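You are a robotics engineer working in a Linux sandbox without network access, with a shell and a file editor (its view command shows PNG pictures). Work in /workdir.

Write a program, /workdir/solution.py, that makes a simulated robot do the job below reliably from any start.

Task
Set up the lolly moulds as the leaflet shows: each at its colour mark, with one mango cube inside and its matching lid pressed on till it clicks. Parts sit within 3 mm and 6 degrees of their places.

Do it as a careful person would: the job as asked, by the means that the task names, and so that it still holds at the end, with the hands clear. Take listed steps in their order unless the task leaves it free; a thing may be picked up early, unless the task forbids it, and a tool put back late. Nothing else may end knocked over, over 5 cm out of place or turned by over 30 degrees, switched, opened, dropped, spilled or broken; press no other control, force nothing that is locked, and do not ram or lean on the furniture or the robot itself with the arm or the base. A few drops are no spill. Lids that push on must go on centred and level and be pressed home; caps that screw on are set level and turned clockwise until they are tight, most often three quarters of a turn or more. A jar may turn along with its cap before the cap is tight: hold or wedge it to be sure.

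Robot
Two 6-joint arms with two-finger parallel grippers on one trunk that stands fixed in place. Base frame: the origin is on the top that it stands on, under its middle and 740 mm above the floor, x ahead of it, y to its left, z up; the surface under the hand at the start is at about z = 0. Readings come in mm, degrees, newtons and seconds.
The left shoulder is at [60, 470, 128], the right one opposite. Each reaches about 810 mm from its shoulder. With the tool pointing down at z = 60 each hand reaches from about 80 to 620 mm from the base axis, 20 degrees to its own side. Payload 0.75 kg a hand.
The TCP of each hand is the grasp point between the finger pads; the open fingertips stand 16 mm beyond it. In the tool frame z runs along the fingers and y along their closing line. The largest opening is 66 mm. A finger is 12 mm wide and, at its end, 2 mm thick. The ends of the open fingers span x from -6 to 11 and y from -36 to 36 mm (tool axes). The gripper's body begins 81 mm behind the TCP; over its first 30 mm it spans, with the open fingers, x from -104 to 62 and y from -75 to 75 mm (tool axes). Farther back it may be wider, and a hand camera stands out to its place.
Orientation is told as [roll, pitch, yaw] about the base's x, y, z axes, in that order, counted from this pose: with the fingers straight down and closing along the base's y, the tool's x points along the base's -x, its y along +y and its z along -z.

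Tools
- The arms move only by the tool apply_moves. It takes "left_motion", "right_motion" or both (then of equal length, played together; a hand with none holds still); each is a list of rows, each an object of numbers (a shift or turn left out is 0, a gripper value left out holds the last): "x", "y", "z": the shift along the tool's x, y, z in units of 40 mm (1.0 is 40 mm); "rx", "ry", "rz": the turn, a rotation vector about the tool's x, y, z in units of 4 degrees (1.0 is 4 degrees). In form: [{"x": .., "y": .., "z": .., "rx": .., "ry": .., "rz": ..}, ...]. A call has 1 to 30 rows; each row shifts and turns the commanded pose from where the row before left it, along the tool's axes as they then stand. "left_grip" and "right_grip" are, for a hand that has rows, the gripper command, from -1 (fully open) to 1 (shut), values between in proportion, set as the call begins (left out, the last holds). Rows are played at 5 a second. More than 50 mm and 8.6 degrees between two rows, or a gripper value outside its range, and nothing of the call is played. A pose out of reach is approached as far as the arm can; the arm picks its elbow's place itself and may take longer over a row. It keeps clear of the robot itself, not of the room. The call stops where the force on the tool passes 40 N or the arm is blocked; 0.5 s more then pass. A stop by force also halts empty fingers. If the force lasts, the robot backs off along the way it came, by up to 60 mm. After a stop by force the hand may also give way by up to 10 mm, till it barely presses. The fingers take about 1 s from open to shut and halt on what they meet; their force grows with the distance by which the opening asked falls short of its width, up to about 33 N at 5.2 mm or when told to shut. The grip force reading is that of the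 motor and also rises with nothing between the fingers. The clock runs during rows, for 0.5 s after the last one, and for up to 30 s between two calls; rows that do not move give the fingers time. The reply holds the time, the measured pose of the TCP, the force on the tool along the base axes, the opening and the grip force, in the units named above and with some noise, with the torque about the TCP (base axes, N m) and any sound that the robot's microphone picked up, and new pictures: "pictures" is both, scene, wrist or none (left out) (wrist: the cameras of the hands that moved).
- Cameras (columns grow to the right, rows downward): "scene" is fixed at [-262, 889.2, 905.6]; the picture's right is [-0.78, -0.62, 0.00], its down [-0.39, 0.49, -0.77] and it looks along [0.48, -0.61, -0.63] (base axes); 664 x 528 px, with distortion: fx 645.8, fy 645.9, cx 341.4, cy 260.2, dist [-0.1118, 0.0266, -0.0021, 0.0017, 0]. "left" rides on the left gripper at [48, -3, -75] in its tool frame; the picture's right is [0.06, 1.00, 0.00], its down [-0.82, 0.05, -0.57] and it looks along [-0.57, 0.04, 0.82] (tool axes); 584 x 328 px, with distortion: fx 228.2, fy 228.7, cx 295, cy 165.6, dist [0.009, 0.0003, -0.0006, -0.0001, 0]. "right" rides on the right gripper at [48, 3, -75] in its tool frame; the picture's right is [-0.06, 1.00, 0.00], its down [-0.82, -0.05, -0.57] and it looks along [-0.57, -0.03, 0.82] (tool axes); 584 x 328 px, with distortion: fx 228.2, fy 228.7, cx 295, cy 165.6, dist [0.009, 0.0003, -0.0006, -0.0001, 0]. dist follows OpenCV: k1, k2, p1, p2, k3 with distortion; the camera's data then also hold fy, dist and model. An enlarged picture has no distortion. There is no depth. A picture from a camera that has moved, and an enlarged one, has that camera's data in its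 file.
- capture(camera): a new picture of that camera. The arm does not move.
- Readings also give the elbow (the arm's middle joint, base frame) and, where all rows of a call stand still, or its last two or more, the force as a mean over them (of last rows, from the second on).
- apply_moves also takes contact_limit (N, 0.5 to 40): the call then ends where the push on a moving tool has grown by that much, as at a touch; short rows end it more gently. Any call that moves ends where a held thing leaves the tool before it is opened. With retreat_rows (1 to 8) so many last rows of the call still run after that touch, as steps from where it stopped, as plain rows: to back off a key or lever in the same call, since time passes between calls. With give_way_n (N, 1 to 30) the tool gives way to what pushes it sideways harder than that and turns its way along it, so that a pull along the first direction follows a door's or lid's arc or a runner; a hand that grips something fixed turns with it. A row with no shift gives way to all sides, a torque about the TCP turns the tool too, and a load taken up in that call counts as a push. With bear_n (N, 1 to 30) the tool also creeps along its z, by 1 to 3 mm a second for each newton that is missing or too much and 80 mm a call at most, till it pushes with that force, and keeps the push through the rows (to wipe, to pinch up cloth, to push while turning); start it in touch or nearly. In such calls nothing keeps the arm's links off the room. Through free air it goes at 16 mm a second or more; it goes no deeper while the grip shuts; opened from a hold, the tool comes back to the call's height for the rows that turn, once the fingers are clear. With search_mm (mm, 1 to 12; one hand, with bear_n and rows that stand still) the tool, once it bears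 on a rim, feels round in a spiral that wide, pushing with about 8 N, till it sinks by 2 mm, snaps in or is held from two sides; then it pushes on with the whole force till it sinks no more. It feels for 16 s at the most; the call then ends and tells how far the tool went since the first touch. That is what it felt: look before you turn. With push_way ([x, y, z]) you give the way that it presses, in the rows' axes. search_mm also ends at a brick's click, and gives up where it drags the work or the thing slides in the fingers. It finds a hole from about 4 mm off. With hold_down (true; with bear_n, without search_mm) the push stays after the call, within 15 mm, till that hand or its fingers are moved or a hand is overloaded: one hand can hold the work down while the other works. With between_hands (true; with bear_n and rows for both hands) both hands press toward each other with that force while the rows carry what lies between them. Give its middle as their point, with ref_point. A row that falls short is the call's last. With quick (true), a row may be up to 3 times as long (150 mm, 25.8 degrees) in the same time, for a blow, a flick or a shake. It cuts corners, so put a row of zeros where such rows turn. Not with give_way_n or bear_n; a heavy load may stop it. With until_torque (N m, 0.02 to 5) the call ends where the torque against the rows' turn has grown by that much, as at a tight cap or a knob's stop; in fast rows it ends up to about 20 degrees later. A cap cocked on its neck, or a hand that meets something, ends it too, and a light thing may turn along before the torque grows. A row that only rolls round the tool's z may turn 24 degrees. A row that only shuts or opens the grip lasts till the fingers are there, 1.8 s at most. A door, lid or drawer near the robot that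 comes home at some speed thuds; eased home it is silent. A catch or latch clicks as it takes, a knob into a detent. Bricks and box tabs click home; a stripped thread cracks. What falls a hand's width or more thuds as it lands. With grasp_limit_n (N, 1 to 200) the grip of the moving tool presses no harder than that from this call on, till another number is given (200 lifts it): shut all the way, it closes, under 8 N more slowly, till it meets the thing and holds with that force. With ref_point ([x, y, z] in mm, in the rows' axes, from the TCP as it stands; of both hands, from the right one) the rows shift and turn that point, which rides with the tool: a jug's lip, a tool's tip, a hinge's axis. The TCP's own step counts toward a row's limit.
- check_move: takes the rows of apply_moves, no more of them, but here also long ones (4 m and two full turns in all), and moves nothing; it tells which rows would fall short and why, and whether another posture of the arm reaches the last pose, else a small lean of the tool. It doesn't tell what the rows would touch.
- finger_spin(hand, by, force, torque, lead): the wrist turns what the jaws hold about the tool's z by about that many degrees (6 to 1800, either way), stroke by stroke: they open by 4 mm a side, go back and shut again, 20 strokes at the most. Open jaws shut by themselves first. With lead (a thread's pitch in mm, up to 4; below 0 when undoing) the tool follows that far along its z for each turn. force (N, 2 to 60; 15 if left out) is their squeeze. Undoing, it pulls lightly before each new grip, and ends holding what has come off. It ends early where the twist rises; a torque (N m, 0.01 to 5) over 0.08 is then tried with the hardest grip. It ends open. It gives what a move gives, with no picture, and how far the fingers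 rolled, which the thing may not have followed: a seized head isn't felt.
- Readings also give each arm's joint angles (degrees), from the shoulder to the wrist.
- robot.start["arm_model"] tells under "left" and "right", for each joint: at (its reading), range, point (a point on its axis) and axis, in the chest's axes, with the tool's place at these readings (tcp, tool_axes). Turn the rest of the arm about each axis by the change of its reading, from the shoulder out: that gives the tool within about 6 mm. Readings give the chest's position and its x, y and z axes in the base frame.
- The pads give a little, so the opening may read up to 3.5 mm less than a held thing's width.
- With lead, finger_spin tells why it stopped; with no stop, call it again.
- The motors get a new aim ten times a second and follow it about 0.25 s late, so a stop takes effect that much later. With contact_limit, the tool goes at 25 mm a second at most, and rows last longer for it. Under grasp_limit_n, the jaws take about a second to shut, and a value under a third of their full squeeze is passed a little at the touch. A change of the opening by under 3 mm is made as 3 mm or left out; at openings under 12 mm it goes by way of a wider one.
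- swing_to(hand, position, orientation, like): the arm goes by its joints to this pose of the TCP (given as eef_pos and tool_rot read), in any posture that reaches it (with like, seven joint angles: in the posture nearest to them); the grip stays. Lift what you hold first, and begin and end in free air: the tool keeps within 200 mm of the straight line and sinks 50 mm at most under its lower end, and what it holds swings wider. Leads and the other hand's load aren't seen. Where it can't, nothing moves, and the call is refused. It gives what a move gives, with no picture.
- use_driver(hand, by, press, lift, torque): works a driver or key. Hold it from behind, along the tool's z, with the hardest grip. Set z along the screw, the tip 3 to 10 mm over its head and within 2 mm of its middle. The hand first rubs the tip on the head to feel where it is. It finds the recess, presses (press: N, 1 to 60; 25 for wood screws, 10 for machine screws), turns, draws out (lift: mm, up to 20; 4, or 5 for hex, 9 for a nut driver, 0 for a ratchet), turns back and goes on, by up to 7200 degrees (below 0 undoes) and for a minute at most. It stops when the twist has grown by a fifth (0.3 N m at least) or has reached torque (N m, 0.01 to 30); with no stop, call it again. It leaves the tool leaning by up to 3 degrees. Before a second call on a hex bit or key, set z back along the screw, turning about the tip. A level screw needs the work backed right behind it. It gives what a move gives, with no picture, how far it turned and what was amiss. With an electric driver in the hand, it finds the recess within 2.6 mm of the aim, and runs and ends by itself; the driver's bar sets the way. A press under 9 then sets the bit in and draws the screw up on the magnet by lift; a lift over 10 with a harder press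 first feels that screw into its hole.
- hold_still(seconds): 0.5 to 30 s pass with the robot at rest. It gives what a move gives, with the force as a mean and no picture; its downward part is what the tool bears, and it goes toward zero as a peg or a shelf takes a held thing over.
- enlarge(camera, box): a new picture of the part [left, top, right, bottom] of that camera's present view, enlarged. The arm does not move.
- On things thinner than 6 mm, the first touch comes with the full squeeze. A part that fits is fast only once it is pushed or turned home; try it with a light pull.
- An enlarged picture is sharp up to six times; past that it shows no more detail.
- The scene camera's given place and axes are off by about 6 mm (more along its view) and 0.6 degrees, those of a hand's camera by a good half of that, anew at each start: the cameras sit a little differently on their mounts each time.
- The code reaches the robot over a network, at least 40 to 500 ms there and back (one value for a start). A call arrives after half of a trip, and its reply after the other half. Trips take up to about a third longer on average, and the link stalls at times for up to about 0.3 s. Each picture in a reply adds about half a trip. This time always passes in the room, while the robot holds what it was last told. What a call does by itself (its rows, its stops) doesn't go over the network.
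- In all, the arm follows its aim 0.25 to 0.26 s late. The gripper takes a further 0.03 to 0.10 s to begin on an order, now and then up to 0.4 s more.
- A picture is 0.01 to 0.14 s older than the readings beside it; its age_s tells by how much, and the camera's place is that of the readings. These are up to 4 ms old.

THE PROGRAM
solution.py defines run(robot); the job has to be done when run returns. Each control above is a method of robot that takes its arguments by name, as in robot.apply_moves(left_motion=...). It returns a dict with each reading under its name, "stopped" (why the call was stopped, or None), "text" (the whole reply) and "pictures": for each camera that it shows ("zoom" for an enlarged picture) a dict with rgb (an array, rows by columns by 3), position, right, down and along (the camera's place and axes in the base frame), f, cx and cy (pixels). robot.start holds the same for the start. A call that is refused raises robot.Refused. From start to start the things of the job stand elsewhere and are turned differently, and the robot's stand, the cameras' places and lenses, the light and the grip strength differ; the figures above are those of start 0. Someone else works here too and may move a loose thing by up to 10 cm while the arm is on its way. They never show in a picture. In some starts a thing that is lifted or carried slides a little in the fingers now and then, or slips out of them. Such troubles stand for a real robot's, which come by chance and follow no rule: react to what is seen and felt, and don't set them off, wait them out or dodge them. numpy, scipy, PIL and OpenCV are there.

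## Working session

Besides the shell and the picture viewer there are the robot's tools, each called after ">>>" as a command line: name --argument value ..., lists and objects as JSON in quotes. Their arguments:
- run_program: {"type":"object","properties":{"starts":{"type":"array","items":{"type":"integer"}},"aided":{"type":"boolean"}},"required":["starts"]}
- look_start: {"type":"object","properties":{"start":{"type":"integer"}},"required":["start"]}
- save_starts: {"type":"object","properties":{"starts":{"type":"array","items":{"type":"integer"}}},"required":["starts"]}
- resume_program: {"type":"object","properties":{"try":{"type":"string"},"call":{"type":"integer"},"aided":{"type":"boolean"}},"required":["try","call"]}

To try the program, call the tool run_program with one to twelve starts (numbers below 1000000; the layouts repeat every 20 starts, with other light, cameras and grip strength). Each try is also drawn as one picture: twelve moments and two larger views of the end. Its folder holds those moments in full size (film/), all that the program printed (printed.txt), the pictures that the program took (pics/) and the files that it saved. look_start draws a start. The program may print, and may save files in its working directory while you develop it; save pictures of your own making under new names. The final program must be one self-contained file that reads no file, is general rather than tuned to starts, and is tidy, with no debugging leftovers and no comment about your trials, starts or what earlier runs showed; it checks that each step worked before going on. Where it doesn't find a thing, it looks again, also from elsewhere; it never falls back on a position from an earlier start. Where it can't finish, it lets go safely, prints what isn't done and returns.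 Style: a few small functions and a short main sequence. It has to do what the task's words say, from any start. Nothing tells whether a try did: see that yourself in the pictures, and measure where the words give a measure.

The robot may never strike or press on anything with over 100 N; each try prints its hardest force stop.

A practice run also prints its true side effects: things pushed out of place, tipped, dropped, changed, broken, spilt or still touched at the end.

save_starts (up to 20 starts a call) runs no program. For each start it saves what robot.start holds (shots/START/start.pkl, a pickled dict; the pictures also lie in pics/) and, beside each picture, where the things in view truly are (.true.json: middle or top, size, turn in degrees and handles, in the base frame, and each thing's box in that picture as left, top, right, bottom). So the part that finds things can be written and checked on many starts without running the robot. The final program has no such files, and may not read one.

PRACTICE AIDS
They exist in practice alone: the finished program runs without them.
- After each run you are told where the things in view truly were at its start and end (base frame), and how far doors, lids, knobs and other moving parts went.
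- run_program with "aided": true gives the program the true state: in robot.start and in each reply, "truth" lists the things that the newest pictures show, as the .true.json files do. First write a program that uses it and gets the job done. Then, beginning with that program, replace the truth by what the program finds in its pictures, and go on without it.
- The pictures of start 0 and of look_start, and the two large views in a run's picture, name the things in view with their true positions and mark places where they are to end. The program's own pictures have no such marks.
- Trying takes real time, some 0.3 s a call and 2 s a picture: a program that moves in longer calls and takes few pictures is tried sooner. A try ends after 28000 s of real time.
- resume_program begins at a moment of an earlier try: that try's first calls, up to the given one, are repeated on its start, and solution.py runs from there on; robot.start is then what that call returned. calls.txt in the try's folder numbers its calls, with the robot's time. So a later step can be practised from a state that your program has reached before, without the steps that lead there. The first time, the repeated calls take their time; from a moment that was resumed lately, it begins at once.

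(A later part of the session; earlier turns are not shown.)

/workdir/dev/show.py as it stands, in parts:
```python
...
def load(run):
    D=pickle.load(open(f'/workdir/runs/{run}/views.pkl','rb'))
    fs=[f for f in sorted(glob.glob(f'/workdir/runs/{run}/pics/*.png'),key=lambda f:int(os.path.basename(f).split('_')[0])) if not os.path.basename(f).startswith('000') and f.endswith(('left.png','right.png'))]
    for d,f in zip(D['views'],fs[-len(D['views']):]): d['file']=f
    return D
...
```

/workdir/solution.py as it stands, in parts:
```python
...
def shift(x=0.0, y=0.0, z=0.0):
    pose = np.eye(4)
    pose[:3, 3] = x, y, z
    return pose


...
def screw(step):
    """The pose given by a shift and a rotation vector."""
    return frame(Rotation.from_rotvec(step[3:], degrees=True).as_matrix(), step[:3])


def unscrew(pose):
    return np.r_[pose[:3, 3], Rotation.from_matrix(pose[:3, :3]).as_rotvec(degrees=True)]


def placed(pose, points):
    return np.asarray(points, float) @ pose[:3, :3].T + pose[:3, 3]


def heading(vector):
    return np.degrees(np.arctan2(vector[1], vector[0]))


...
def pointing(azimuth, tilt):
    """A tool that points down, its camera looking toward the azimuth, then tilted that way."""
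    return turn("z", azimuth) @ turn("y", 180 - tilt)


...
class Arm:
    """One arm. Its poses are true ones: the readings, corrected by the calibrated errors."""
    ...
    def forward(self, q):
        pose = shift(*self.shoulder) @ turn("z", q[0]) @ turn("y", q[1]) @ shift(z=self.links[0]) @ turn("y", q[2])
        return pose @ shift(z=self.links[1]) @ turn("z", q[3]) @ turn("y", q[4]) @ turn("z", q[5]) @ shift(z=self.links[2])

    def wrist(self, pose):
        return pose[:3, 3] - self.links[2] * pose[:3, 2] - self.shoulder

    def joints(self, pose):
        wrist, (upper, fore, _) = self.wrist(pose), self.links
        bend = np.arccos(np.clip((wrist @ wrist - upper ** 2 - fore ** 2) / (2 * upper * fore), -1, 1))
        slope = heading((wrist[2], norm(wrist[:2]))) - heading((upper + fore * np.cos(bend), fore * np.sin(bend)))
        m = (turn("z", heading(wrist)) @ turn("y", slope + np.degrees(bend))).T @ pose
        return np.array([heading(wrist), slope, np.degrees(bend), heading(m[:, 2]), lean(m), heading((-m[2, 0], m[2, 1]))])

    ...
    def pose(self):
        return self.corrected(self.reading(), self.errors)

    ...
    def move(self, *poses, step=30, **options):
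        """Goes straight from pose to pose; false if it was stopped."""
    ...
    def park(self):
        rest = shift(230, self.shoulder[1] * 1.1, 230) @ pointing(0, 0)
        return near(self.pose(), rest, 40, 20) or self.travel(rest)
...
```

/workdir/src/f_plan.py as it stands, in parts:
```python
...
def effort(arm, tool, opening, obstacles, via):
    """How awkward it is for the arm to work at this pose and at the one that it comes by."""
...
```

```bash
cd /workdir && cat src/f_plan.py src/g_steps.py
```

```text
# ---------------------------------------------------------------- choosing how to take and put a thing

TILTS = (0, 12, 24, 34, 42, 49, 56, -15, -30)
PAD = shift(x=-4, z=-8)  # from the middle of the finger pads to the TCP
BACK = shift(z=-70)  # from a grasp to where the hand looks before it
RISE = {"mould": 60, "cube": 25, "lid": 53}  # from a thing's place up to where it is aimed


def grips(kind):
    """The ways to hold a thing: the tool's pose in its frame, the width held, and a cost."""
    if kind == "mould":
        return [(shift(z=66) @ pointing(0, tilt) @ PAD, 44, 0) for tilt in TILTS]
    if kind == "cube":
        return [(shift(z=3) @ pointing(0, tilt) @ PAD, 18, 0) for tilt in (0, 20)]
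    return [(shift(z=z) @ pointing(side, tilt) @ PAD, width, cost) for tilt in TILTS
            for side, z, width, cost in ((0, 26, 12, 0), (90, 34, 24, 15))]


def effort(arm, tool, opening, obstacles, via):
    """How awkward it is for the arm to work at this pose and at the one that it comes by."""
    reach = max(norm(arm.wrist(tool)), norm(arm.wrist(via)))
    if reach > 602:
        return np.inf
    q = np.abs([arm.joints(tool), arm.joints(via)])
    slack = min(((175, 84, 168, 175, 126, 175) - q).min(), q[:, 4].min() - 5)
    if slack < 3:
        return np.inf
    points = np.concatenate([placed(tool + f * (via - tool), hand(opening)) for f in (0, 0.3)])
    gap = min([t.distance(points).min() for t in obstacles if norm(t.middle() - tool[:3, 3]) < 330] + [points[:, 2].min() + 2])
    leaflet = (points[:, 0] - 0.55 * points[:, 2] - 480).max()
    cost = max(0, reach - 575) ** 2 / 25 + max(0, 15 - slack) ** 2 / 8 + max(0, 10 - gap) ** 2 + max(0, leaflet) / 2
    return cost + (180 - lean(tool)) / 4 + (q[0, 3] + q[0, 5]) / 40 if gap > 0 else np.inf


def easiest(arm, tools, opening, obstacles, via):
    """The cost and the pose of the best of these tool poses. The one that the hand is at is preferred."""
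    now = arm.pose()
    costs = [effort(arm, tool, opening, obstacles, via(tool)) - 6 * near(now, via(tool), 40, 7) for tool in tools]
    return min(costs), tools[int(np.argmin(costs))]


def best_put(scene, arm, kind, hole, in_hand, width):
    seat = scene.seat(hole, kind)
    if kind == "cube":
        tools = [shift(*seat[:2, 3], 88 + abs(tilt) / 8) @ pointing(azimuth, tilt) @ shift(*-in_hand[:3, 3])
                 for tilt in TILTS for azimuth in range(0, 360, 15)]
    else:
        tools = [seat @ turn("z", yaw) @ inv(in_hand) for yaw in range(0, 360, SYMMETRY[kind])]
    obstacles = [t for t in scene.things if t.hole != hole and t is not arm.held]
    return easiest(arm, tools, width + 12, obstacles, lambda tool: shift(z=RISE[kind]) @ tool)


def best_take(scene, arms, kind, hole):
    """The arm, the thing, the tool's pose, the grip and its width with which the hole is served best, or None."""
    best = (np.inf, None)
    things = [t for t in scene.things if t.kind == kind and not t.hole and t.colour in (hole[2], "mango")]
    for arm, (grip, width, extra) in product(arms, grips(kind)):
        put = None
        for thing in things:
            tools = [thing.pose @ turn("z", yaw) @ grip for yaw in range(0, 360, SYMMETRY[kind])]
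            cost, tool = easiest(arm, tools, width + 18, [t for t in scene.things if t is not thing], lambda tool: tool @ BACK)
            if cost + extra - 6 < best[0]:
                put = best_put(scene, arm, kind, hole, inv(grip), width)[0] if put is None else put
                if cost + extra + put < best[0]:
                    best = cost + extra + put, (arm, thing, tool, grip, width)
    return best[1]


# ---------------------------------------------------------------- looking round

SPOTS = [(x, y) for x in (330, 200, 470) for y in (-40, 130, -210, 300, -380, 450, -540)]


def survey_pose(arm, x, y, swing=0, tilt=0, back=150):
    """A pose from which the camera has this spot of the table in the clear part of its picture."""
    pose = shift(x, y, 50) @ pointing(heading((x, y) - arm.shoulder[:2]) + swing, tilt) @ shift(z=-back)
    return arm.within_reach(shift(z=max(0, 175 - pose[2, 3])) @ pose, 585)


def go(arms, arm, pose, **options):
    """Sends one arm to the pose, the other being out of its way."""
    for other in arms:
        if other is not arm:
            other.park()
    return arm.travel(pose, **options)


def search(scene, arms, kinds, around):
    """Looks over the table, nearest spots first, until no thing of these kinds is missing."""
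    for x, y in sorted(SPOTS, key=lambda spot: norm(np.subtract(spot, around))):
        if not any(kind in kinds for kind, _ in scene.missing()):
            return True
        arm = arms[int(y < 0)]
        go(arms, arm, survey_pose(arm, x, y, back=180))
        scene.update(arm.look())
    return not any(kind in kinds for kind, _ in scene.missing())


def adjust(arms, shots, stand):
    """Finds the arms' errors and the stand's pose that explain the shots best; returns each shot's miss."""
    n = len(Arm.SPREAD)

    def misses(x):
        pose, found = shift(x[-3], x[-2]) @ turn("z", x[-1]), []
        for arm, reading, mount, seen, weight in shots:
            now = arm.camera(reading, mount, x[arms.index(arm) * n:][:n] * Arm.SPREAD) @ seen
            found.append(weight @ np.r_[(now - pose)[:3, 3], unscrew(now @ inv(pose))[3:]])
        return np.array(found)

    x = np.r_[np.concatenate([arm.errors / Arm.SPREAD for arm in arms]), stand.pose[:2, 3], heading(stand.pose[:, 0])]
    x = least_squares(lambda x: np.r_[misses(x).ravel(), x[:-3]], x, loss="soft_l1", f_scale=2.5).x
    for arm, errors in zip(arms, x[:-3].reshape(2, n)):
        arm.errors = errors * Arm.SPREAD
    stand.pose = shift(x[-3], x[-2]) @ turn("z", x[-1])
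    return norm(misses(x), axis=1)


def calibrate(arms, stand):
    """Lets each hand camera see the stand from all round, which tells how far the arm's readings are off."""
    shots = []
    for arm in arms[::-1]:
        for swing, tilt in ((0, 0), (-70, 10), (-140, -15), (-140, -45), (-30, 45), (30, 25), (70, 10), (140, -15), (140, -45), (0, 50)):
            go(arms, arm, survey_pose(arm, *stand.pose[:2, 3], swing, tilt, 130))
            view = arm.look()
            seen = Thing("stand", "white", stand.rest)
            for seen.pose in [stand.pose] + view.guesses(seen, [], 4):
                score, information = view.fit([seen], [], ANY_POSE, (10, 10, 8, 6, 5, 4, 3, 3, 0, 0))
                if score > 0.6 and view.filled(seen, [])[0] > 0.4:
                    spread = inv(information) * 2 + np.diag([0.2] * 3 + [0.08] * 3) ** 2
                    shots.append((arm, arm.reading(), arm.mount, inv(view.camera) @ seen.pose, inv(np.linalg.cholesky(spread))))
                    misses = adjust(arms, shots, stand)
                    break
    while shots and misses.max() > 6:
        del shots[misses.argmax()]
        misses = adjust(arms, shots, stand)
    return all(sum(shot[0] is arm for shot in shots) >= 7 for arm in arms)


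# ---------------------------------------------------------------- taking and putting

def approach(scene, arms, kind, hole):
    """Brings a hand before a thing that suits the hole, until a look from there confirms the plan."""
    view = None
    for _ in range(6):
        plan = best_take(scene, arms, kind, hole)
        if plan is None:
            search(scene, arms, [kind], scene.stand.pose[:2, 3])
            continue
        arm, thing, tool, _, width = plan
        if view and thing.seen is view and near(arm.pose(), tool @ BACK, 15, 16):
            return plan
        go(arms, arm, tool @ BACK, grip=66)
        view = arm.look()
        scene.update(view)


def take(arm, thing, tool, grip, width):
    arm.move(tool @ shift(z=-45), grip=width + 18)
    for back in (30, 12):
        arm.move(tool @ shift(z=-back), step=10)
    arm.settle(tool, 1.0)
    arm.play([{}] * 4, grip=0, grasp_limit_n=4 if thing.kind == "cube" else 200)
    if abs(arm.read("width") - width) > 6:
        arm.play([{}] * 2, grip=width + 18)
        arm.move(tool @ BACK)
        return False
    arm.held, arm.in_hand = thing, inv(grip)
    arm.move(arm.within_reach(shift(z=45) @ arm.pose()), step=12)
    return True


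def measure_held(scene, arm, view):
    thing, tool = arm.held, arm.pose()
    thing.pose = tool @ arm.in_hand
    score, _ = view.fit([thing], [], (4, 1, 4, 0.7, 3, 1), (16, 10, 6, 4, 3, 0), tool)
    if score > 0.5:
        arm.in_hand = inv(tool) @ thing.pose
    return score > 0.5


def aim(scene, arm, hole):
    """Brings the held thing over its place, until a look from there confirms the aim. Returns the tool's goal."""
    kind, view = arm.held.kind, None
    for _ in range(4):
        cost, tool = best_put(scene, arm, kind, hole, arm.in_hand, arm.read("width"))
        over = shift(z=RISE[kind]) @ tool
        if view and near(arm.pose(), over, 6, 4):
            return tool
        arm.travel(over)
        arm.settle(over, 1.5)
        view = arm.look()
        measure_held(scene, arm, view)
        scene.locate(view, scene.stand)


def put(scene, arm, hole, tool):
    thing = arm.held
    settle_at, *steps = {"mould": (53, 42, 28, 14, 3), "cube": (12, 0), "lid": (10, 6, 2)}[thing.kind]
    arm.move(shift(z=settle_at + 8) @ tool, step=10)
    arm.settle(shift(z=settle_at) @ tool, 0.5)
    for height in steps:
        arm.move(shift(z=height) @ tool, step=5)
    if thing.kind == "lid":
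        arm.play([{}] * 15, bear_n=28, push_way=(-arm.pose()[2, :3]).tolist())
    arm.play([{}] * 4, grip=arm.read("width") + {"mould": 14, "cube": 8, "lid": 14}[thing.kind])
    arm.held, thing.hole, thing.pose = None, hole, scene.seat(hole, thing.kind)
    arm.move(arm.within_reach(shift(z=35) @ arm.pose()), step=12)
    arm.move(arm.within_reach(tool @ shift(z=-90)), grip=66)
    view = arm.look()
    scene.locate(view, scene.stand)
    return True


def serve(scene, arms, kind, hole):
    """Fetches a thing of this kind and puts it at the hole."""
    for _ in range(3):
        plan = approach(scene, arms, kind, hole)
        if plan and take(*plan):
            tool = aim(scene, plan[0], hole)
            if tool is not None and put(scene, plan[0], hole, tool):
                return True
            return False
    return False


def run(robot):
    scene, arms = Scene(), [Arm(robot, "left"), Arm(robot, "right")]
    search(scene, arms, ["stand"], (330, -40))
    calibrate(arms, scene.stand)
    scene.things = [scene.stand]
    search(scene, arms, ["mould", "cube"], (280, 300))
    for kind, arm in (("mould", arms[0]), ("cube", arms[0]), ("lid", arms[1])):
        search(scene, arms, [kind], (330, 0.7 * arm.shoulder[1]))
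        for hole in sorted(HOLES, key=lambda hole: -norm(scene.seat(hole, kind)[:3, 3] - arm.shoulder)):
            if not serve(scene, arms, kind, hole):
                print(f"Not done: the {kind} at a {hole[2]} mark and what follows it.")
                return
    for arm in arms:
        arm.park()
```

```bash
cd /workdir && cat dev/wrap.py dev/lg.sh dev/show.py dev/lib.py dev/plan_all.py; cat solution.py | tail -80
```

```text
# ======== dev tracing (not part of the final program)
import pickle as _pk, time as _time, traceback as _tb
np.set_printoptions(precision=1, suppress=True, linewidth=250)
_LOG = open("log.txt", "w"); _VIEWS = []; _S = {"calls": 0}
def _log(*a):
    print(f"[{_S['calls']}]", *a, file=_LOG, flush=True)
def _fmt(x):
    if isinstance(x, Thing): return f"{x.colour[0]}{x.kind}@{x.middle().round()}"
    if isinstance(x, Arm): return x.name
    if isinstance(x, np.ndarray) and x.shape == (4, 4): return f"<{x[:3,3]} az{heading(-x[:,0]):.0f} t{180-lean(x):.0f}>"
    if isinstance(x, (Scene, View)): return ""
    if isinstance(x, (tuple, list)): return "(" + " ".join(_fmt(y) for y in x) + ")"
    if isinstance(x, float): return f"{x:.1f}"
    return str(x)
def _trace(name):
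    f = globals().get(name)
    if f is None: return
    def g(*a, **k):
        r = f(*a, **k); _log(name, _fmt([x for x in a if not isinstance(x, (list, Scene, View))]), "->", _fmt(r)); return r
    globals()[name] = g
for _n in ("search", "calibrate", "approach", "take", "aim", "put", "serve", "best_take", "press", "check", "holds_cube", "set_down", "let_go"): _trace(_n)
_adj = adjust
def adjust(arms, shots, stand):
    r = _adj(arms, shots, stand)
    if len(shots) >= 17: _log("adjust", len(shots), r.max().round(1), unscrew(stand.pose))
    return r
_mh = measure_held
def measure_held(scene, arm, view, *a):
    b = arm.in_hand; r = _mh(scene, arm, view, *a); d = arm.in_hand
    m = placed(inv(arm.held.pose), arm.held.middle()) if arm.held else np.zeros(3)
    _log("held", r, "moved in tool axes", placed(d, m) - placed(b, m), unscrew(d @ inv(b))[3:]); return r
_loc = Scene.locate
def _locate(self, view, thing, *a, **k):
    b = thing.pose; r = _loc(self, view, thing, *a, **k)
    if thing.kind == "stand" and thing in self.things: _log("stand", r, (thing.pose - b)[:3, 3], round(unscrew(thing.pose @ inv(b))[5], 2))
    return r
Scene.locate = _locate
_upd = Scene.update
def _update(self, view, *a, **k):
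    b = {t: t.middle() for t in self.things}; _upd(self, view, *a, **k)
    ch = ["-" + _fmt(t) for t in b if t not in self.things] + ["+" + _fmt(t) for t in self.things if t not in b]
    ch += [f"~{_fmt(t)}{t.middle()-b[t]}" for t in self.things if t in b and norm(t.middle() - b[t]) > 3]
    if ch: _log("update", *ch)
Scene.update = _update
_look = Arm.look
def _snap():
    if _VIEWS and "scene" in _S: _VIEWS[-1]["things"] = [(t.kind, t.colour, t.rest, t.pose, t.hole) for t in _S["scene"].things]
def _lookw(self):
    v = _look(self); _S["calls"] += 1
    _VIEWS.append(dict(call=_S["calls"], arm=self.name, picture={k: x for k, x in v.picture.items() if k != "rgb"}, camera=v.camera, tool=self.pose(), width=self.read("width"), in_hand=self.in_hand if self.held else None))
    _snap(); _VIEWS[-1]["before"] = _VIEWS[-1].get("things"); _S["fresh"] = True
    _log("look", len(_VIEWS) - 1, self.name, _fmt(self.pose())); return v
Arm.look = _lookw
_play = Arm.play
def _playw(self, rows, grip=None, **o):
    if _S.pop("fresh", 0): _snap()
    r = _play(self, rows, grip, **o); _S["calls"] += 1; p = self.reply
    extra = [l for l in p["text"].split("\n") if not l.startswith(("left", "right", "chest", "t:")) and l.strip()]
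    _log(f"  {self.name[0]} n{len(rows)} {_fmt(self.pose())} F{np.array(self.read('ft_force'))} w{self.read('width')}/{self.read('gripper_force')}", "" if grip is None else f"g{grip:.0f}", {k: _fmt(x) for k, x in o.items()} or "", "STOP " + p["stopped"] if p["stopped"] else "", *extra)
    return r
Arm.play = _playw
_si = Scene.__init__
def _sinit(self, *a): _si(self, *a); _S["scene"] = self
Scene.__init__ = _sinit
_ai = Arm.__init__
def _ainit(self, *a): _ai(self, *a); _S[self.name] = self
Arm.__init__ = _ainit
_run = run
def run(robot):
    t0 = _time.time(); c0 = _time.process_time()
    try: _run(robot)
    except Exception: _log(_tb.format_exc()); print(_tb.format_exc()[-600:])
    _snap(); _pk.dump(dict(views=_VIEWS, errors={n: _S[n].errors for n in ("left", "right")}), open("views.pkl", "wb"))
    print(f"calls {_S['calls']} looks {len(_VIEWS)} real {_time.time()-t0:.0f} cpu {_time.process_time()-c0:.0f}")
#!/bin/bash
# lg.sh run from to
awk -F'[][]' -v a=$2 -v b=$3 '$2>=a && $2<=b' /workdir/runs/$1/log.txt | sed -E 's/(left|right) joints allow[^]]*\]//; s/  +/ /g; s/grasp_limit_n/lim/' | cut -c1-${4:-190}
# show.py run out cols scale look... : overlays of what the program believed after each look
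exec(open('/workdir/dev/lib.py').read())
def load(run):
    D=pickle.load(open(f'/workdir/runs/{run}/views.pkl','rb'))
    fs=[f for f in sorted(glob.glob(f'/workdir/runs/{run}/pics/*.png'),key=lambda f:int(os.path.basename(f).split('_')[0])) if not os.path.basename(f).startswith('000') and f.endswith(('left.png','right.png'))]
    for d,f in zip(D['views'],fs[-len(D['views']):]): d['file']=f
    return D
def view(d):
    return View(dict(d['picture'],rgb=np.ascontiguousarray(cv2.imread(d['file'])[...,::-1])),d['camera'],d['tool'],d['width'])
def things(d,key='things'):
    out=[]
    for k,c,r,p,h in d.get(key) or []:
        t=Thing(k,c,r,p);t.hole=h;out.append(t)
    return out
if __name__=='__main__':
    D=load(sys.argv[1]);ims=[]
    for a in sys.argv[4:]:
        d=D['views'][int(a.rstrip('r'))];v=view(d);T=things(d)
        im=overlay(v,[[t] for t in T] if not a.endswith('r') else [],T,2);cv2.putText(im,a,(6,40),0,1.2,(0,0,255),3);ims.append(im)
    mont(ims,int(sys.argv[2]),'/tmp/z.png',float(sys.argv[3]))
import glob,sys,pickle,json,time,os
exec(''.join(open(f).read() for f in sorted(glob.glob('/workdir/src/[a-z]_*.py'))))
sys.path.insert(0,'/workdir/dev')
from mont import mont
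np.set_printoptions(precision=1,suppress=True,linewidth=200)
def overlay(v,groups,others,k=2,gamma=.8):
    im=cv2.resize((255*(v.image[...,::-1].clip(0,255)/255.)**gamma).astype(np.uint8),None,fx=k,fy=k,interpolation=cv2.INTER_CUBIC)
    for g in groups:
        P,n,l=v.outline(g,others)
        if len(P)==0: continue
        u=v.pixels(P);o,c=v.edges(u,n,l,2)
        for a,b,d in zip(u,o,c): cv2.circle(im,tuple(np.round((a+.5)*k-.5).astype(int)),1 if k>1 else 0,(255,255,0) if abs(b)<1 and d>.25 else (0,0,255),-1)
    return im
def mkview(p,cam,fing):
    v=View(p,cam,cam@shift(z=-1e4),66);v.fingers=fing;return v
exec(open('/workdir/dev/lib.py').read())
class R: pass
def world(s):
    r=R();r.start=pickle.load(open(f'/workdir/shots/{s}/start.pkl','rb'));arms=[Arm(r,'left'),Arm(r,'right')];sc=Scene()
    tr=json.load(open(f'/workdir/shots/{s}/pics/000_scene.true.json'))['things']
    mk=lambda k,c,x,y,yaw:sc.things.append(Thing(k,c,RESTS[k][0],shift(x,y)@turn('z',yaw)@RESTS[k][0]))
    st=[t for t in tr if t['name']=='lolly stand'][0];mk('stand','white',*st['centre'][:2],st['yaw'])
    ms=sorted([t for t in tr if t['name']=='lolly mould'],key=lambda t:t['centre'][1])
    for t,c in zip(ms,('orange','orange','green','green','purple','purple')): mk('mould',c,*t['centre'][:2],0)
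    for t in tr:
        if t['name']=='mango cube': mk('cube','mango',*t['centre'][:2],t['yaw'])
    ls=sorted([t for t in tr if t['name']=='stick lid'],key=lambda t:-t['centre'][1])
    yaw=ls[0]['yaw'];d=np.array([np.cos(np.radians(yaw)),np.sin(np.radians(yaw))]);d*=-np.sign(d[1]);o=np.array(ls[0]['centre'][:2]);e=np.array([-d[1],d[0]])
    e*=1 if o[0]<355 else -1
    for i,c in enumerate(('green','purple','orange')):
        for j in (0,1): mk('lid',c,*(o+80*i*d+90*j*e),yaw)
    return sc,arms,len(ms)
if __name__=='__main__':
  for s in map(int,sys.argv[1:]):
    try: sc,arms,n=world(s)
    except Exception as ex: print(s,'skip',ex);continue
    out=[];t0=time.time()
    for kind,arm in (('mould',arms[0]),('cube',arms[0]),('lid',arms[1])):
        out.append('|')
        for hole in sorted(HOLES,key=lambda h:-norm(sc.seat(h,kind)[:3,3]-arm.shoulder)):
            p=best_take(sc,arms,kind,hole)
            if p is None: out.append('NONE');continue
            a,t,tool,g,w=p;c,tp=best_put(sc,a,kind,hole,inv(g),w)
            c1=effort(a,tool,w+18,[x for x in sc.things if x is not t],tool@BACK)
            out.append(f"{a.name[0] if a is not arm else ''}{180-lean(tp):.0f}{'e' if w==24 else ''}:{c1:.0f}+{c:.0f}");t.hole=hole;t.pose=sc.seat(hole,kind)
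    print(s,n,f'{time.time()-t0:.0f}s',*out)
        return View(picture, self.camera(reading, self.mount, self.errors), self.pose(), self.read("width"))

    def play(self, rows, grip=None, **options):
        if grip is not None:
            options[f"{self.name}_grip"] = float(np.clip(1 - grip / 33, -1, 1))
        self.reply = self.robot.apply_moves(**{f"{self.name}_motion": rows}, **options)
        return not self.reply["stopped"]

    def move(self, *poses, step=30, **options):
        """Goes straight from pose to pose; false if it was stopped."""
        now, rows = self.reading(), []
        for pose in poses:
            goal = self.corrected(pose, -self.errors)
            goal = goal @ inv(self.corrected(goal, self.errors)) @ pose
            way, spin = goal[:3, 3] - now[:3, 3], unscrew(inv(now) @ goal)[3:]
            count = int(max(norm(way) / step, norm(spin) / 7)) + 1
            for _ in range(count):
                row = np.r_[way @ now[:3, :3], spin] / count
                rows.append(dict(zip(("x", "y", "z", "rx", "ry", "rz"), (row / ((40,) * 3 + (4,) * 3)).tolist())))
                now = now @ screw(row)
        return all(self.play(rows[i:i + 30], **options) for i in range(0, len(rows), 30))

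    def settle(self, pose, within=0.7):
        """Corrects for the joints' friction until the tool is at the pose."""
        for _ in range(7):
            if near(self.pose(), pose, within, within) or not self.move(pose, step=10):
                break

    def within_reach(self, pose, limit=596):
        """The pose, drawn in level toward the shoulder as far as the arm needs."""
        wrist = self.wrist(pose)
        excess = max(0, 1 - np.sqrt(max(limit ** 2 - wrist[2] ** 2, 0)) / norm(wrist[:2]))
        return shift(*(-excess * wrist[:2])) @ pose

    def raised(self, pose):
        """The pose, lifted until the hand and what it holds pass over everything on the table."""
        points = hand(self.read("width"))
        if self.held:
            points = np.r_[points, placed(self.in_hand, [(0, 0, -40 * (self.held.kind == "lid") - 10)])]
        return self.within_reach(shift(z=max(0, 145 - placed(pose, points)[:, 2].min())) @ pose)

    def travel(self, goal, **options):
        """Goes over the things to the goal. The tool turns as the joints would turn it, so none runs into its limit."""
        start = self.pose()
        if near(start, goal, 25, 20):
            return self.move(goal, **options)
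        up, over = self.raised(start), self.raised(goal)
        a, b = self.joints(up), self.joints(over)
        count = int(max(apart(up, over) / 30, norm(b - a) / 8)) + 1
        route = [self.raised(frame(self.forward(a + f * (b - a))[:3, :3], (up + f * (over - up))[:3, 3]))
                 for f in np.arange(1, count + 1) / count]
        return self.move(up, *route, goal, **options)

    def park(self):
        rest = shift(230, self.shoulder[1] * 1.1, 230) @ pointing(0, 0)
        return near(self.pose(), rest, 40, 20) or self.travel(rest)
ERR= {'left': [0.684, -0.2163, 0.2548, -1.5218, -0.1747, -2.3855, 0.0296, -0.0578, -0.1444, -1.1187, 1.5684, -1.7729, 0.2475, 0.0034, -0.0491], 'right': [-0.3175, -0.2631, -0.4855, 1.3772, -0.3696, -0.0656, 0.1627, 0.278, -0.1063, -0.353, 1.0832, 1.9201, -0.103, 0.3076, 0.1684]}
def run(robot):
    import pickle
    arms=[Arm(robot,n) for n in ('left','right')];arms[0].park();arm=arms[1];arm.errors=np.array(ERR['right'])
    cmd=arm.reading();L=[];play=arm.play
    def tracked(rows,*a,**k):
        nonlocal cmd
        for r in rows: cmd=cmd@screw(np.array([r.get(n,0) for n in ("x","y","z","rx","ry","rz")])*((40,)*3+(4,)*3))
        ok=play(rows,*a,**k);L.append((tag,cmd,arm.reading(),np.r_[arm.read('ft_force'),arm.read('moment')],ok));return ok
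    arm.play=tracked
    S=shift(339.9,-67.2,52)@turn('z',3.2)
    for tag,(x,az,tilt) in enumerate(((35,50,0),(35,50,40),(35,0,35),(-35,140,30),(-35,60,20))):
        G=shift(*placed(S,(x,0,0)))@pointing(az,tilt)@shift(x=-4,z=-16)
        arm.travel(shift(z=40)@G,grip=0)
        for h in (25,15,9,5): arm.move(shift(z=h)@G)
        f0=None
        for i in range(16):
            g=G.copy();g[2,3]=arm.pose()[2,3]-3;arm.move(g)
            if arm.read('ft_force')[2]>30: break
        for i in range(3):
            g=G.copy();g[2,3]=arm.pose()[2,3];arm.move(g)
        for i in range(5):
            g=G.copy();g[2,3]=arm.pose()[2,3]+8;arm.move(g)
    pickle.dump(L,open('fr.pkl','wb'))
```

View /workdir/start0/pics/000_scene.png

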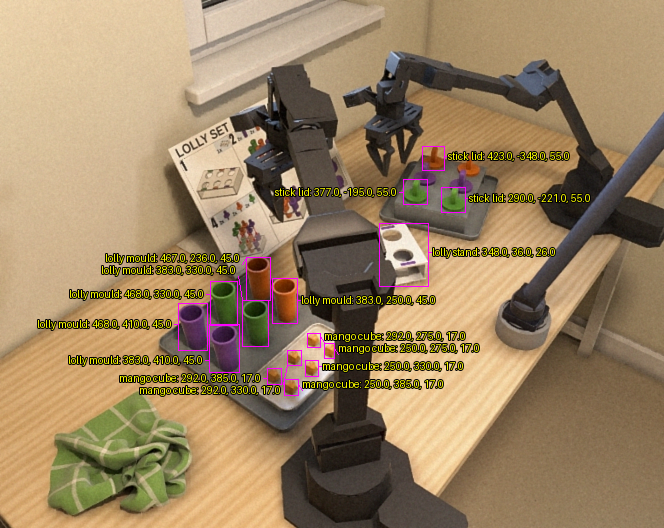

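```bash
cd /workdir && ls runs/007_start3 runs/007_start3/film | head -50; dev/lg.sh 007_start3 440 490; cat /tmp/err3.py
```

```text
runs/007_start3:
calls.txt
film
film.png
log.txt
pics
printed.txt
solution.py
views.pkl

runs/007_start3/film:
00_0s.png
01_27s.png
02_73s.png
03_107s.png
04_168s.png
05_217s.png
06_302s.png
07_372s.png
08_510s.png
09_631s.png
10_819s.png
11_875s.png
[440] r n2 <[402.4 -27.7 118.7] az-176 t13> F[11.8 17.4 3.7] w10.9/33.5 
[441] r n15 <[405.2 -25.9 116.4] az-177 t17> F[-4.4 -3.4 31.8] w11.2/32.9 {'bear_n': '28', 'push_way': '(-0.2 0.0 1.0)'} heard: snap
[442] r n4 <[405.1 -22. 107.2] az-177 t17> F[-3.3 -3.2 18.9] w25.5/0.2 g25 
[443] r n3 <[402.2 -26.7 115.2] az-177 t14> F[ -9. -12.4 -4.1] w25.2/0.1 
[444] r n4 <[382.8 -30.1 187.5] az-177 t12> F[ 1.1 0.9 -5.8] w65.3/0.1 g66 
[445] look 65 right <[382.8 -30.1 187.5] az-177 t12>
[445] stand True [0.2 0. 0.1] -0.07
[445] put (right (70 35 purple) <[401.3 -28.6 115.1] az-176 t13>) -> True
[445] serve (lid (70 35 purple)) -> True
[445] best_take (lid (0 35 orange)) -> (right olid@[ 394. -465. 59.] <[ 397.4 -463.2 83.5] az32 t0> <[ 4. 0. 34.] az-0 t0> 12)
[446] r n30 <[ 398.1 -396.7 168.9] az55 t1> F[10.7 1.7 3. ] w65.3/0.1 g66 
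[447] r n6 <[ 399.6 -459.2 159. ] az32 t2> F[6.9 0.3 3.4] w65.3/0.0 g66 
[448] look 66 right <[ 399.6 -459.2 159. ] az32 t2>
[448] update ~olid@[ 393. -463. 62.][-0.8 1.9 2.4] ~plid@[ 416. -385. 60.][-0.4 3.2 -0.3]
[448] best_take (lid (0 35 orange)) -> (right olid@[ 306. -440. 60.] <[ 307.3 -436.2 84. ] az75 t0> <[ 4. 0. 34.] az-0 t0> 12)
[449] r n14 <[ 307.6 -437.4 153.4] az75 t0> F[5.5 0.9 4.4] w65.3/0.1 g66 
[450] look 67 right <[ 307.6 -437.4 153.4] az75 t0>
[450] best_take (lid (0 35 orange)) -> (right olid@[ 306. -439. 62.] <[ 307. -434.8 85.9] az79 t0> <[ 4. 0. 34.] az-0 t0> 12)
[450] approach (lid (0 35 orange)) -> (right olid@[ 306. -439. 62.] <[ 307. -434.8 85.9] az79 t0> <[ 4. 0. 34.] az-0 t0> 12)
[451] r n1 <[ 306.6 -435.7 131.9] az79 t1> F[-1.3 -0.5 3.3] w30.4/0.1 g30 
[452] r n2 <[ 307.3 -433.9 118. ] az79 t0> F[ 1.6 -0.5 5.1] w30.4/0.1 
[453] r n3 <[ 307. -434.1 97.2] az79 t0> F[ 0.8 -1.1 4.4] w30.4/0.0 
[454] r n2 <[ 307. -434.8 86.5] az79 t0> F[ 1. -0.2 4.8] w30.4/0.1 
[455] r n4 <[ 306.8 -434.6 85.6] az79 t0> F[0.3 1. 8. ] w10.9/33.2 g0 {'lim': '200'} 
[456] r n4 <[ 304.7 -435.7 123.5] az79 t1> F[ 1.2 0.4 -6.8] w10.9/32.3 
[456] take (right olid@[ 306. -439. 62.] <[ 307. -434.8 85.9] az79 t0> <[ 4. 0. 34.] az-0 t0> 12) -> True
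[457] r n28 <[345. -29.2 165.8] az3 t2> F[ 8. 12.4 4.7] w10.9/33.0 
[458] r n1 <[342.9 -29.1 162.1] az3 t1> F[12.9 20.8 4.6] w10.9/32.6 
[459] r n1 <[342.4 -30.8 165.5] az3 t1> F[ 2.9 5.3 -3.6] w10.9/33.3 
[460] r n1 <[342.5 -30.3 167.4] az3 t1> F[ 1.1 1.7 -6.4] w10.9/33.4 
[461] r n1 <[342.8 -30.3 170.6] az3 t1> F[ 3.4 6.8 -2.4] w10.9/33.2 
[462] r n1 <[342.8 -30.3 171. ] az3 t1> F[ 1.3 1.9 -3.9] w10.9/33.3 
[463] r n1 <[342.5 -28.1 170.5] az3 t0> F[13.6 21.5 4.7] w10.9/32.7 
[464] r n1 <[341.5 -29.1 170.6] az3 t0> F[ 3.8 6.3 -0.6] w10.9/32.7 
[465] look 68 right <[341.5 -29.1 170.6] az3 t0>
[465] held True moved in tool axes [ 0.9 0.9 -2.3] [-0.1 -3.1 -0. ]
[465] stand True [ 1. 0.1 -0. ] -0.25
[465] aim (right (0 35 orange)) -> <[345.1 -31.7 113.7] az3 t3>
[466] r n4 <[345.6 -32.3 140.9] az3 t3> F[5.1 6.6 4. ] w10.9/33.5 
[467] r n2 <[345.9 -31.4 128. ] az3 t3> F[1.7 1.5 3.5] w10.9/33.0 
[468] r n1 <[345.4 -32.2 123.2] az3 t3> F[2. 3. 5.] w10.9/33.1 
[469] r n1 <[345.4 -32. 122. ] az3 t3> F[-5.5 -8.2 -0.3] w10.9/32.7 
[470] r n1 <[343.6 -32.6 121.8] az3 t3> F[ -9.8 -15.5 -4.2] w10.9/32.9 
[471] r n1 <[343.3 -32.1 122.1] az3 t3> F[ -7.3 -13.3 -4. ] w10.9/33.1 
[472] r n1 <[344.5 -31.2 122.6] az3 t3> F[-5.1 -6.6 -1.6] w10.9/32.8 
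[473] r n1 <[345. -31.3 122.8] az3 t3> F[-7.5 -9.6 -4.5] w10.9/32.9 
[474] r n1 <[345.9 -30.7 123.3] az3 t3> F[-2.2 -3.3 1. ] w10.9/33.3 
[475] r n2 <[347.4 -30.7 121.3] az3 t3> F[ 7.8 12.3 12.5] w10.9/33.2 
[476] r n15 <[350.5 -28.3 116.9] az3 t3> F[ 3.7 4.9 31.6] w12.2/33.0 {'bear_n': '28', 'push_way': '(-0.0 -0.0 1.0)'} 
[477] r n4 <[350.1 -27.1 110.5] az3 t3> F[ 2.4 3.6 23.5] w25.7/0.0 g26 
[478] r n3 <[345.9 -31.1 117.4] az3 t3> F[ -8.8 -14.1 -3. ] w26.0/0.1 
[479] r n3 <[348.3 -34.1 205.9] az3 t3> F[ -8.7 -11.4 -5.4] w66.0/0.0 g66 
[480] look 69 right <[348.3 -34.1 205.9] az3 t3>
[480] stand True [0.1 0. 0.3] 0.14
[480] put (right (0 35 orange) <[345.1 -31.7 113.7] az3 t3>) -> True
[480] serve (lid (0 35 orange)) -> True
[480] best_take (lid (70 -35 purple)) -> (right plid@[ 416. -385. 60.] <[ 416.6 -380.9 83.8] az74 t0> <[ 4. 0. 34.] az-0 t0> 12)
[481] r n21 <[ 417.3 -379.7 149.4] az74 t1> F[7.2 2.4 0.8] w66.0/0.1 g66 
[482] look 70 right <[ 417.3 -379.7 149.4] az74 t1>
[482] update ~plid@[ 415. -387. 62.][-1. -2.2 2.3]
[482] best_take (lid (70 -35 purple)) -> (right plid@[ 415. -387. 62.] <[ 415.5 -383.1 86.1] az77 t0> <[ 4. 0. 34.] az-0 t0> 12)
[482] approach (lid (70 -35 purple)) -> (right plid@[ 415. -387. 62.] <[ 415.5 -383.1 86.1] az77 t0> <[ 4. 0. 34.] az-0 t0> 12)
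[483] r n1 <[ 416.3 -382.8 133.1] az78 t1> F[0.9 0.8 1.7] w29.9/0.0 g30 
[484] r n2 <[ 414.8 -383.8 119.8] az77 t0> F[ 1. -0.1 5.2] w29.9/0.1 
[485] r n3 <[ 415.4 -383.5 98.5] az77 t0> F[1.6 0.4 5. ] w29.9/0.1 
[486] r n2 <[ 414.4 -382.9 85.2] az77 t1> F[ 0.6 -0.1 3.6] w29.9/0.0 
[487] r n1 <[ 415.4 -383. 83.5] az77 t0> F[5.1 0.8 2.5] w29.9/0.1 
[488] r n1 <[ 415.6 -382.9 83.4] az78 t0> F[ 3.2 1.2 -2. ] w29.9/0.1 
[489] r n1 <[ 414.1 -383.3 83.4] az78 t0> F[ 2.5 1.2 -4.7] w29.9/0.1 
[490] r n1 <[ 414.2 -383.2 84.7] az77 t1> F[ 6.2 2.2 -2.8] w29.9/0.1 
ERR= {'left': [0.684, -0.2163, 0.2548, -1.5218, -0.1747, -2.3855, 0.0296, -0.0578, -0.1444, -1.1187, 1.5684, -1.7729, 0.2475, 0.0034, -0.0491], 'right': [-0.3175, -0.2631, -0.4855, 1.3772, -0.3696, -0.0656, 0.1627, 0.278, -0.1063, -0.353, 1.0832, 1.9201, -0.103, 0.3076, 0.1684]}
```

```bash
cd /workdir && cp -r src old/src_007 && cat > /tmp/x1.py <<'EOF'
def run(robot):
    import pickle
    rng=np.random.default_rng(1)
    arms=[Arm(robot,n) for n in ('left','right')];arms[0].park();arm=arms[1]
    L=[];S=dict(lag=np.zeros(6))
    def bent(p,d):
        q=arm.joints(p);return arm.forward(q+d)@inv(arm.forward(q))@p
    def comp(goal,PLAY):
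        d=arm.joints(goal)-arm.joints(arm.pose())
        new=np.where(np.abs(d)>0.1,np.sign(d),S['lag']);g=bent(goal,(new-S['lag'])*PLAY);S['lag']=new;return g
    def steer(tool,point,h):
        now=arm.pose();p=placed(now,point);want=placed(tool,point)+(0,0,h);c=arm.wrist(now)+arm.shoulder
        e=(want-p)[:2]/(c-p)[2]
        g=shift(*c)@screw(np.r_[0,0,0,np.degrees([e[1],-e[0],0])])@shift(*-c)@now
        return shift(z=want[2]-placed(g,point)[2])@g
    n=0
    while n<10:
        x,y,tilt,sw=rng.uniform(250,450),rng.uniform(-350,150),rng.choice([0,0,12,24,42,56]),rng.uniform(-70,70)
        tool=shift(x,y,190)@pointing(heading((x,y)-arm.shoulder[:2])+sw,tilt)
        if not np.isfinite(effort(arm,tool,40,[],shift(z=55)@tool)) or effort(arm,tool,40,[],shift(z=55)@tool)>30: continue
        n+=1;point=placed(inv(tool),tool[:3,3]-(0,0,45))
        for m in ('0','A','B','AB'):
            PLAY=np.array([.1,.55,.3,0,0,0])*('A' in m)
            arm.move(comp(shift(-60,-40,75)@tool,PLAY));arm.move(comp(shift(z=55)@tool,PLAY))
            E=[]
            for i,h in enumerate((55,38,24,16,10,5,0)):
                g=steer(tool,point,h) if 'B' in m and i>1 else shift(z=h)@tool
                if i: arm.move(comp(g,PLAY),step=10)
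                p=arm.pose();E.append(np.r_[placed(p,point)-placed(tool,point)-(0,0,h),unscrew(p@inv(tool))[3:]])
            L.append((m,tilt,norm(arm.wrist(tool)),np.array(E)))
    pickle.dump(L,open('mo.pkl','wb'))
EOF
cat src/[a-f]_*.py /tmp/x1.py > solution.py
```

```text
(no output)
```

>>> run_program --starts '[3,14]'

```text
start 3: the program ran to its end; ended at 334 s after 321 calls; force stops 0; side effects: none; picture: runs/011_start3/film.png
truly, at the start (base frame, mm): lolly stand middle [337.0, -68.0, 26.0], turned 3.0 degrees; lolly mould middle [383.0, 230.0, 45.0], turned -90.0 degrees; mango cube middle [250.0, 285.0, 17.0], turned -90.0 degrees; lolly mould middle [468.0, 230.0, 45.0], turned -90.0 degrees; mango cube middle [292.0, 285.0, 17.0], turned -90.0 degrees; lolly mould middle [383.0, 150.0, 45.0], turned -90.0 degrees; mango cube middle [250.0, 230.0, 17.0], turned -90.0 degrees; lolly mould middle [468.0, 150.0, 45.0], turned -90.0 degrees; mango cube middle [292.0, 230.0, 17.0], turned -90.0 degrees; lolly mould middle [383.0, 310.0, 45.0], turned -90.0 degrees; mango cube middle [250.0, 175.0, 17.0], turned -90.0 degrees; lolly mould middle [468.0, 310.0, 45.0], turned -90.0 degrees; mango cube middle [292.0, 175.0, 17.0], turned -90.0 degrees; stick lid middle [434.0, -312.0, 55.0], turned -106.0 degrees; stick lid middle [347.0, -288.0, 55.0], turned -106.0 degrees; stick lid middle [390.0, -466.0, 55.0], turned -106.0 degrees
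truly, at the end (base frame, mm): lolly stand middle [337.0, -68.0, 26.0], turned 3.0 degrees; lolly mould middle [383.0, 230.0, 45.0], turned -90.0 degrees; mango cube middle [250.0, 285.0, 17.0], turned -90.0 degrees; lolly mould middle [468.0, 230.0, 45.0], turned -90.0 degrees; mango cube middle [292.0, 285.0, 17.0], turned -90.0 degrees; lolly mould middle [383.0, 150.0, 45.0], turned -90.0 degrees; mango cube middle [250.0, 230.0, 17.0], turned -90.0 degrees; lolly mould middle [468.0, 150.0, 45.0], turned -90.0 degrees; mango cube middle [292.0, 230.0, 17.0], turned -90.0 degrees; lolly mould middle [383.0, 310.0, 45.0], turned -90.0 degrees; mango cube middle [250.0, 175.0, 17.0], turned -90.0 degrees; lolly mould middle [468.0, 310.0, 45.0], turned -90.0 degrees; mango cube middle [292.0, 175.0, 17.0], turned -90.0 degrees; stick lid middle [434.0, -312.0, 55.0], turned -106.0 degrees; stick lid middle [347.0, -288.0, 55.0], turned -106.0 degrees; stick lid middle [390.0, -466.0, 55.0], turned -106.0 degrees

start 14: the program ran to its end; ended at 365 s after 321 calls; force stops 0; side effects: none; picture: runs/011_start14/film.png
truly, at the start (base frame, mm): lolly stand middle [390.0, 37.0, 26.0], turned -95.0 degrees; lolly mould middle [383.0, 330.0, 45.0], turned -90.0 degrees; mango cube middle [250.0, 385.0, 17.0], turned -90.0 degrees; lolly mould middle [468.0, 330.0, 45.0], turned -90.0 degrees; mango cube middle [292.0, 385.0, 17.0], turned -90.0 degrees; lolly mould middle [383.0, 250.0, 45.0], turned -90.0 degrees; mango cube middle [250.0, 330.0, 17.0], turned -90.0 degrees; lolly mould middle [468.0, 250.0, 45.0], turned -90.0 degrees; mango cube middle [292.0, 330.0, 17.0], turned -90.0 degrees; lolly mould middle [383.0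, 410.0, 45.0], turned -90.0 degrees; mango cube middle [250.0, 275.0, 17.0], turned -90.0 degrees; lolly mould middle [468.0, 410.0, 45.0], turned -90.0 degrees; mango cube middle [292.0, 275.0, 17.0], turned -90.0 degrees; stick lid middle [415.0, -217.0, 55.0], turned -96.0 degrees; stick lid middle [325.0, -208.0, 55.0], turned -96.0 degrees; stick lid middle [399.0, -376.0, 55.0], turned -96.0 degrees
truly, at the end (base frame, mm): lolly stand middle [390.0, 37.0, 26.0], turned -95.0 degrees; lolly mould middle [383.0, 330.0, 45.0], turned -90.0 degrees; mango cube middle [250.0, 385.0, 17.0], turned -90.0 degrees; lolly mould middle [468.0, 330.0, 45.0], turned -90.0 degrees; mango cube middle [292.0, 385.0, 17.0], turned -90.0 degrees; lolly mould middle [383.0, 250.0, 45.0], turned -90.0 degrees; mango cube middle [250.0, 330.0, 17.0], turned -90.0 degrees; lolly mould middle [468.0, 250.0, 45.0], turned -90.0 degrees; mango cube middle [292.0, 330.0, 17.0], turned -90.0 degrees; lolly mould middle [383.0, 410.0, 45.0], turned -90.0 degrees; mango cube middle [250.0, 275.0, 17.0], turned -90.0 degrees; lolly mould middle [468.0, 410.0, 45.0], turned -90.0 degrees; mango cube middle [292.0, 275.0, 17.0], turned -90.0 degrees; stick lid middle [415.0, -217.0, 55.0], turned -96.0 degrees; stick lid middle [325.0, -208.0, 55.0], turned -96.0 degrees; stick lid middle [399.0, -376.0, 55.0], turned -96.0 degrees
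```

```bash
cd /workdir && ls -la --time-style=full-iso runs/011*/mo.pkl && python3 - <<'EOF'
import pickle,glob,numpy as np
np.set_printoptions(precision=1,suppress=True,linewidth=200)
for f in glob.glob('runs/011*/mo.pkl'):
    L=pickle.load(open(f,'rb'));print(f)
    for m in ('0','A','B','AB'):
        E=np.array([l[3] for l in L if l[0]==m]);xy=np.hypot(E[...,0],E[...,1]);t=np.hypot(E[...,3],E[...,4])
        print(m,'xy rms',np.sqrt((xy**2).mean(0)),'max',xy.max(0),'z',np.abs(E[...,2]).max(0),'tilt',t.max(0)[-3:],'yaw',np.abs(E[:,-1,5]).max().round(1))
EOF
```

```text
-rw-r--r-- 1 agent agent 16262 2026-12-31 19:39:31.520925567 +0000 runs/011_start14/mo.pkl
-rw-r--r-- 1 agent agent 16262 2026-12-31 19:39:13.783501585 +0000 runs/011_start3/mo.pkl
runs/011_start3/mo.pkl
0 xy rms [4.6 3.5 1.4 0.9 0.8 1.1 1. ] max [7.3 4.7 2.1 1.8 1.9 2.1 1.7] z [12.3  7.1  4.6  2.7  5.6  0.8  2.9] tilt [0.4 0.5 0.5] yaw 0.2
A xy rms [3.4 2.  1.1 0.6 1.1 0.8 0.8] max [4.3 3.9 1.6 1.  2.4 1.3 1.2] z [3.8 3.3 4.8 1.6 1.3 3.9 2.4] tilt [0.3 0.5 0.3] yaw 0.3
B xy rms [5.4 3.7 1.  0.7 0.9 0.8 0.7] max [7.3 6.  1.8 1.1 1.6 1.5 1.3] z [5.3 9.4 6.4 1.7 3.5 1.3 1.3] tilt [1.5 1.3 1.5] yaw 0.5
AB xy rms [3.2 1.4 1.1 0.7 0.9 0.7 0.8] max [4.8 2.8 2.1 1.5 1.5 1.4 1.3] z [4.6 4.2 6.1 2.8 1.5 1.  2.2] tilt [1.  1.1 1.1] yaw 0.4
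runs/011_start14/mo.pkl
0 xy rms [4.3 3.5 1.1 0.7 1.  1.1 0.8] max [7.7 4.7 2.5 1.5 2.3 2.2 1.6] z [7.2 7.5 6.7 1.8 3.3 3.5 3.4] tilt [0.4 0.4 0.4] yaw 0.2
A xy rms [3.2 1.6 1.  0.9 0.8 0.8 1. ] max [4.9 2.5 1.3 1.7 1.6 1.2 1.9] z [4.  3.4 5.3 2.4 1.6 2.7 2.6] tilt [0.4 0.2 0.4] yaw 0.3
B xy rms [5.3 3.8 1.  0.5 0.6 0.6 0.7] max [7.5 6.4 1.8 0.8 1.1 0.9 1.2] z [7.3 7.7 4.7 2.3 1.2 2.  2.2] tilt [1.6 1.4 1.8] yaw 0.2
AB xy rms [2.9 1.3 0.9 0.7 0.7 0.7 0.6] max [4.1 2.7 1.8 2.1 1.2 1.3 1.1] z [3.2 2.8 2.4 1.5 1.  1.9 2.7] tilt [1.2 1.1 1.1] yaw 0.4
```

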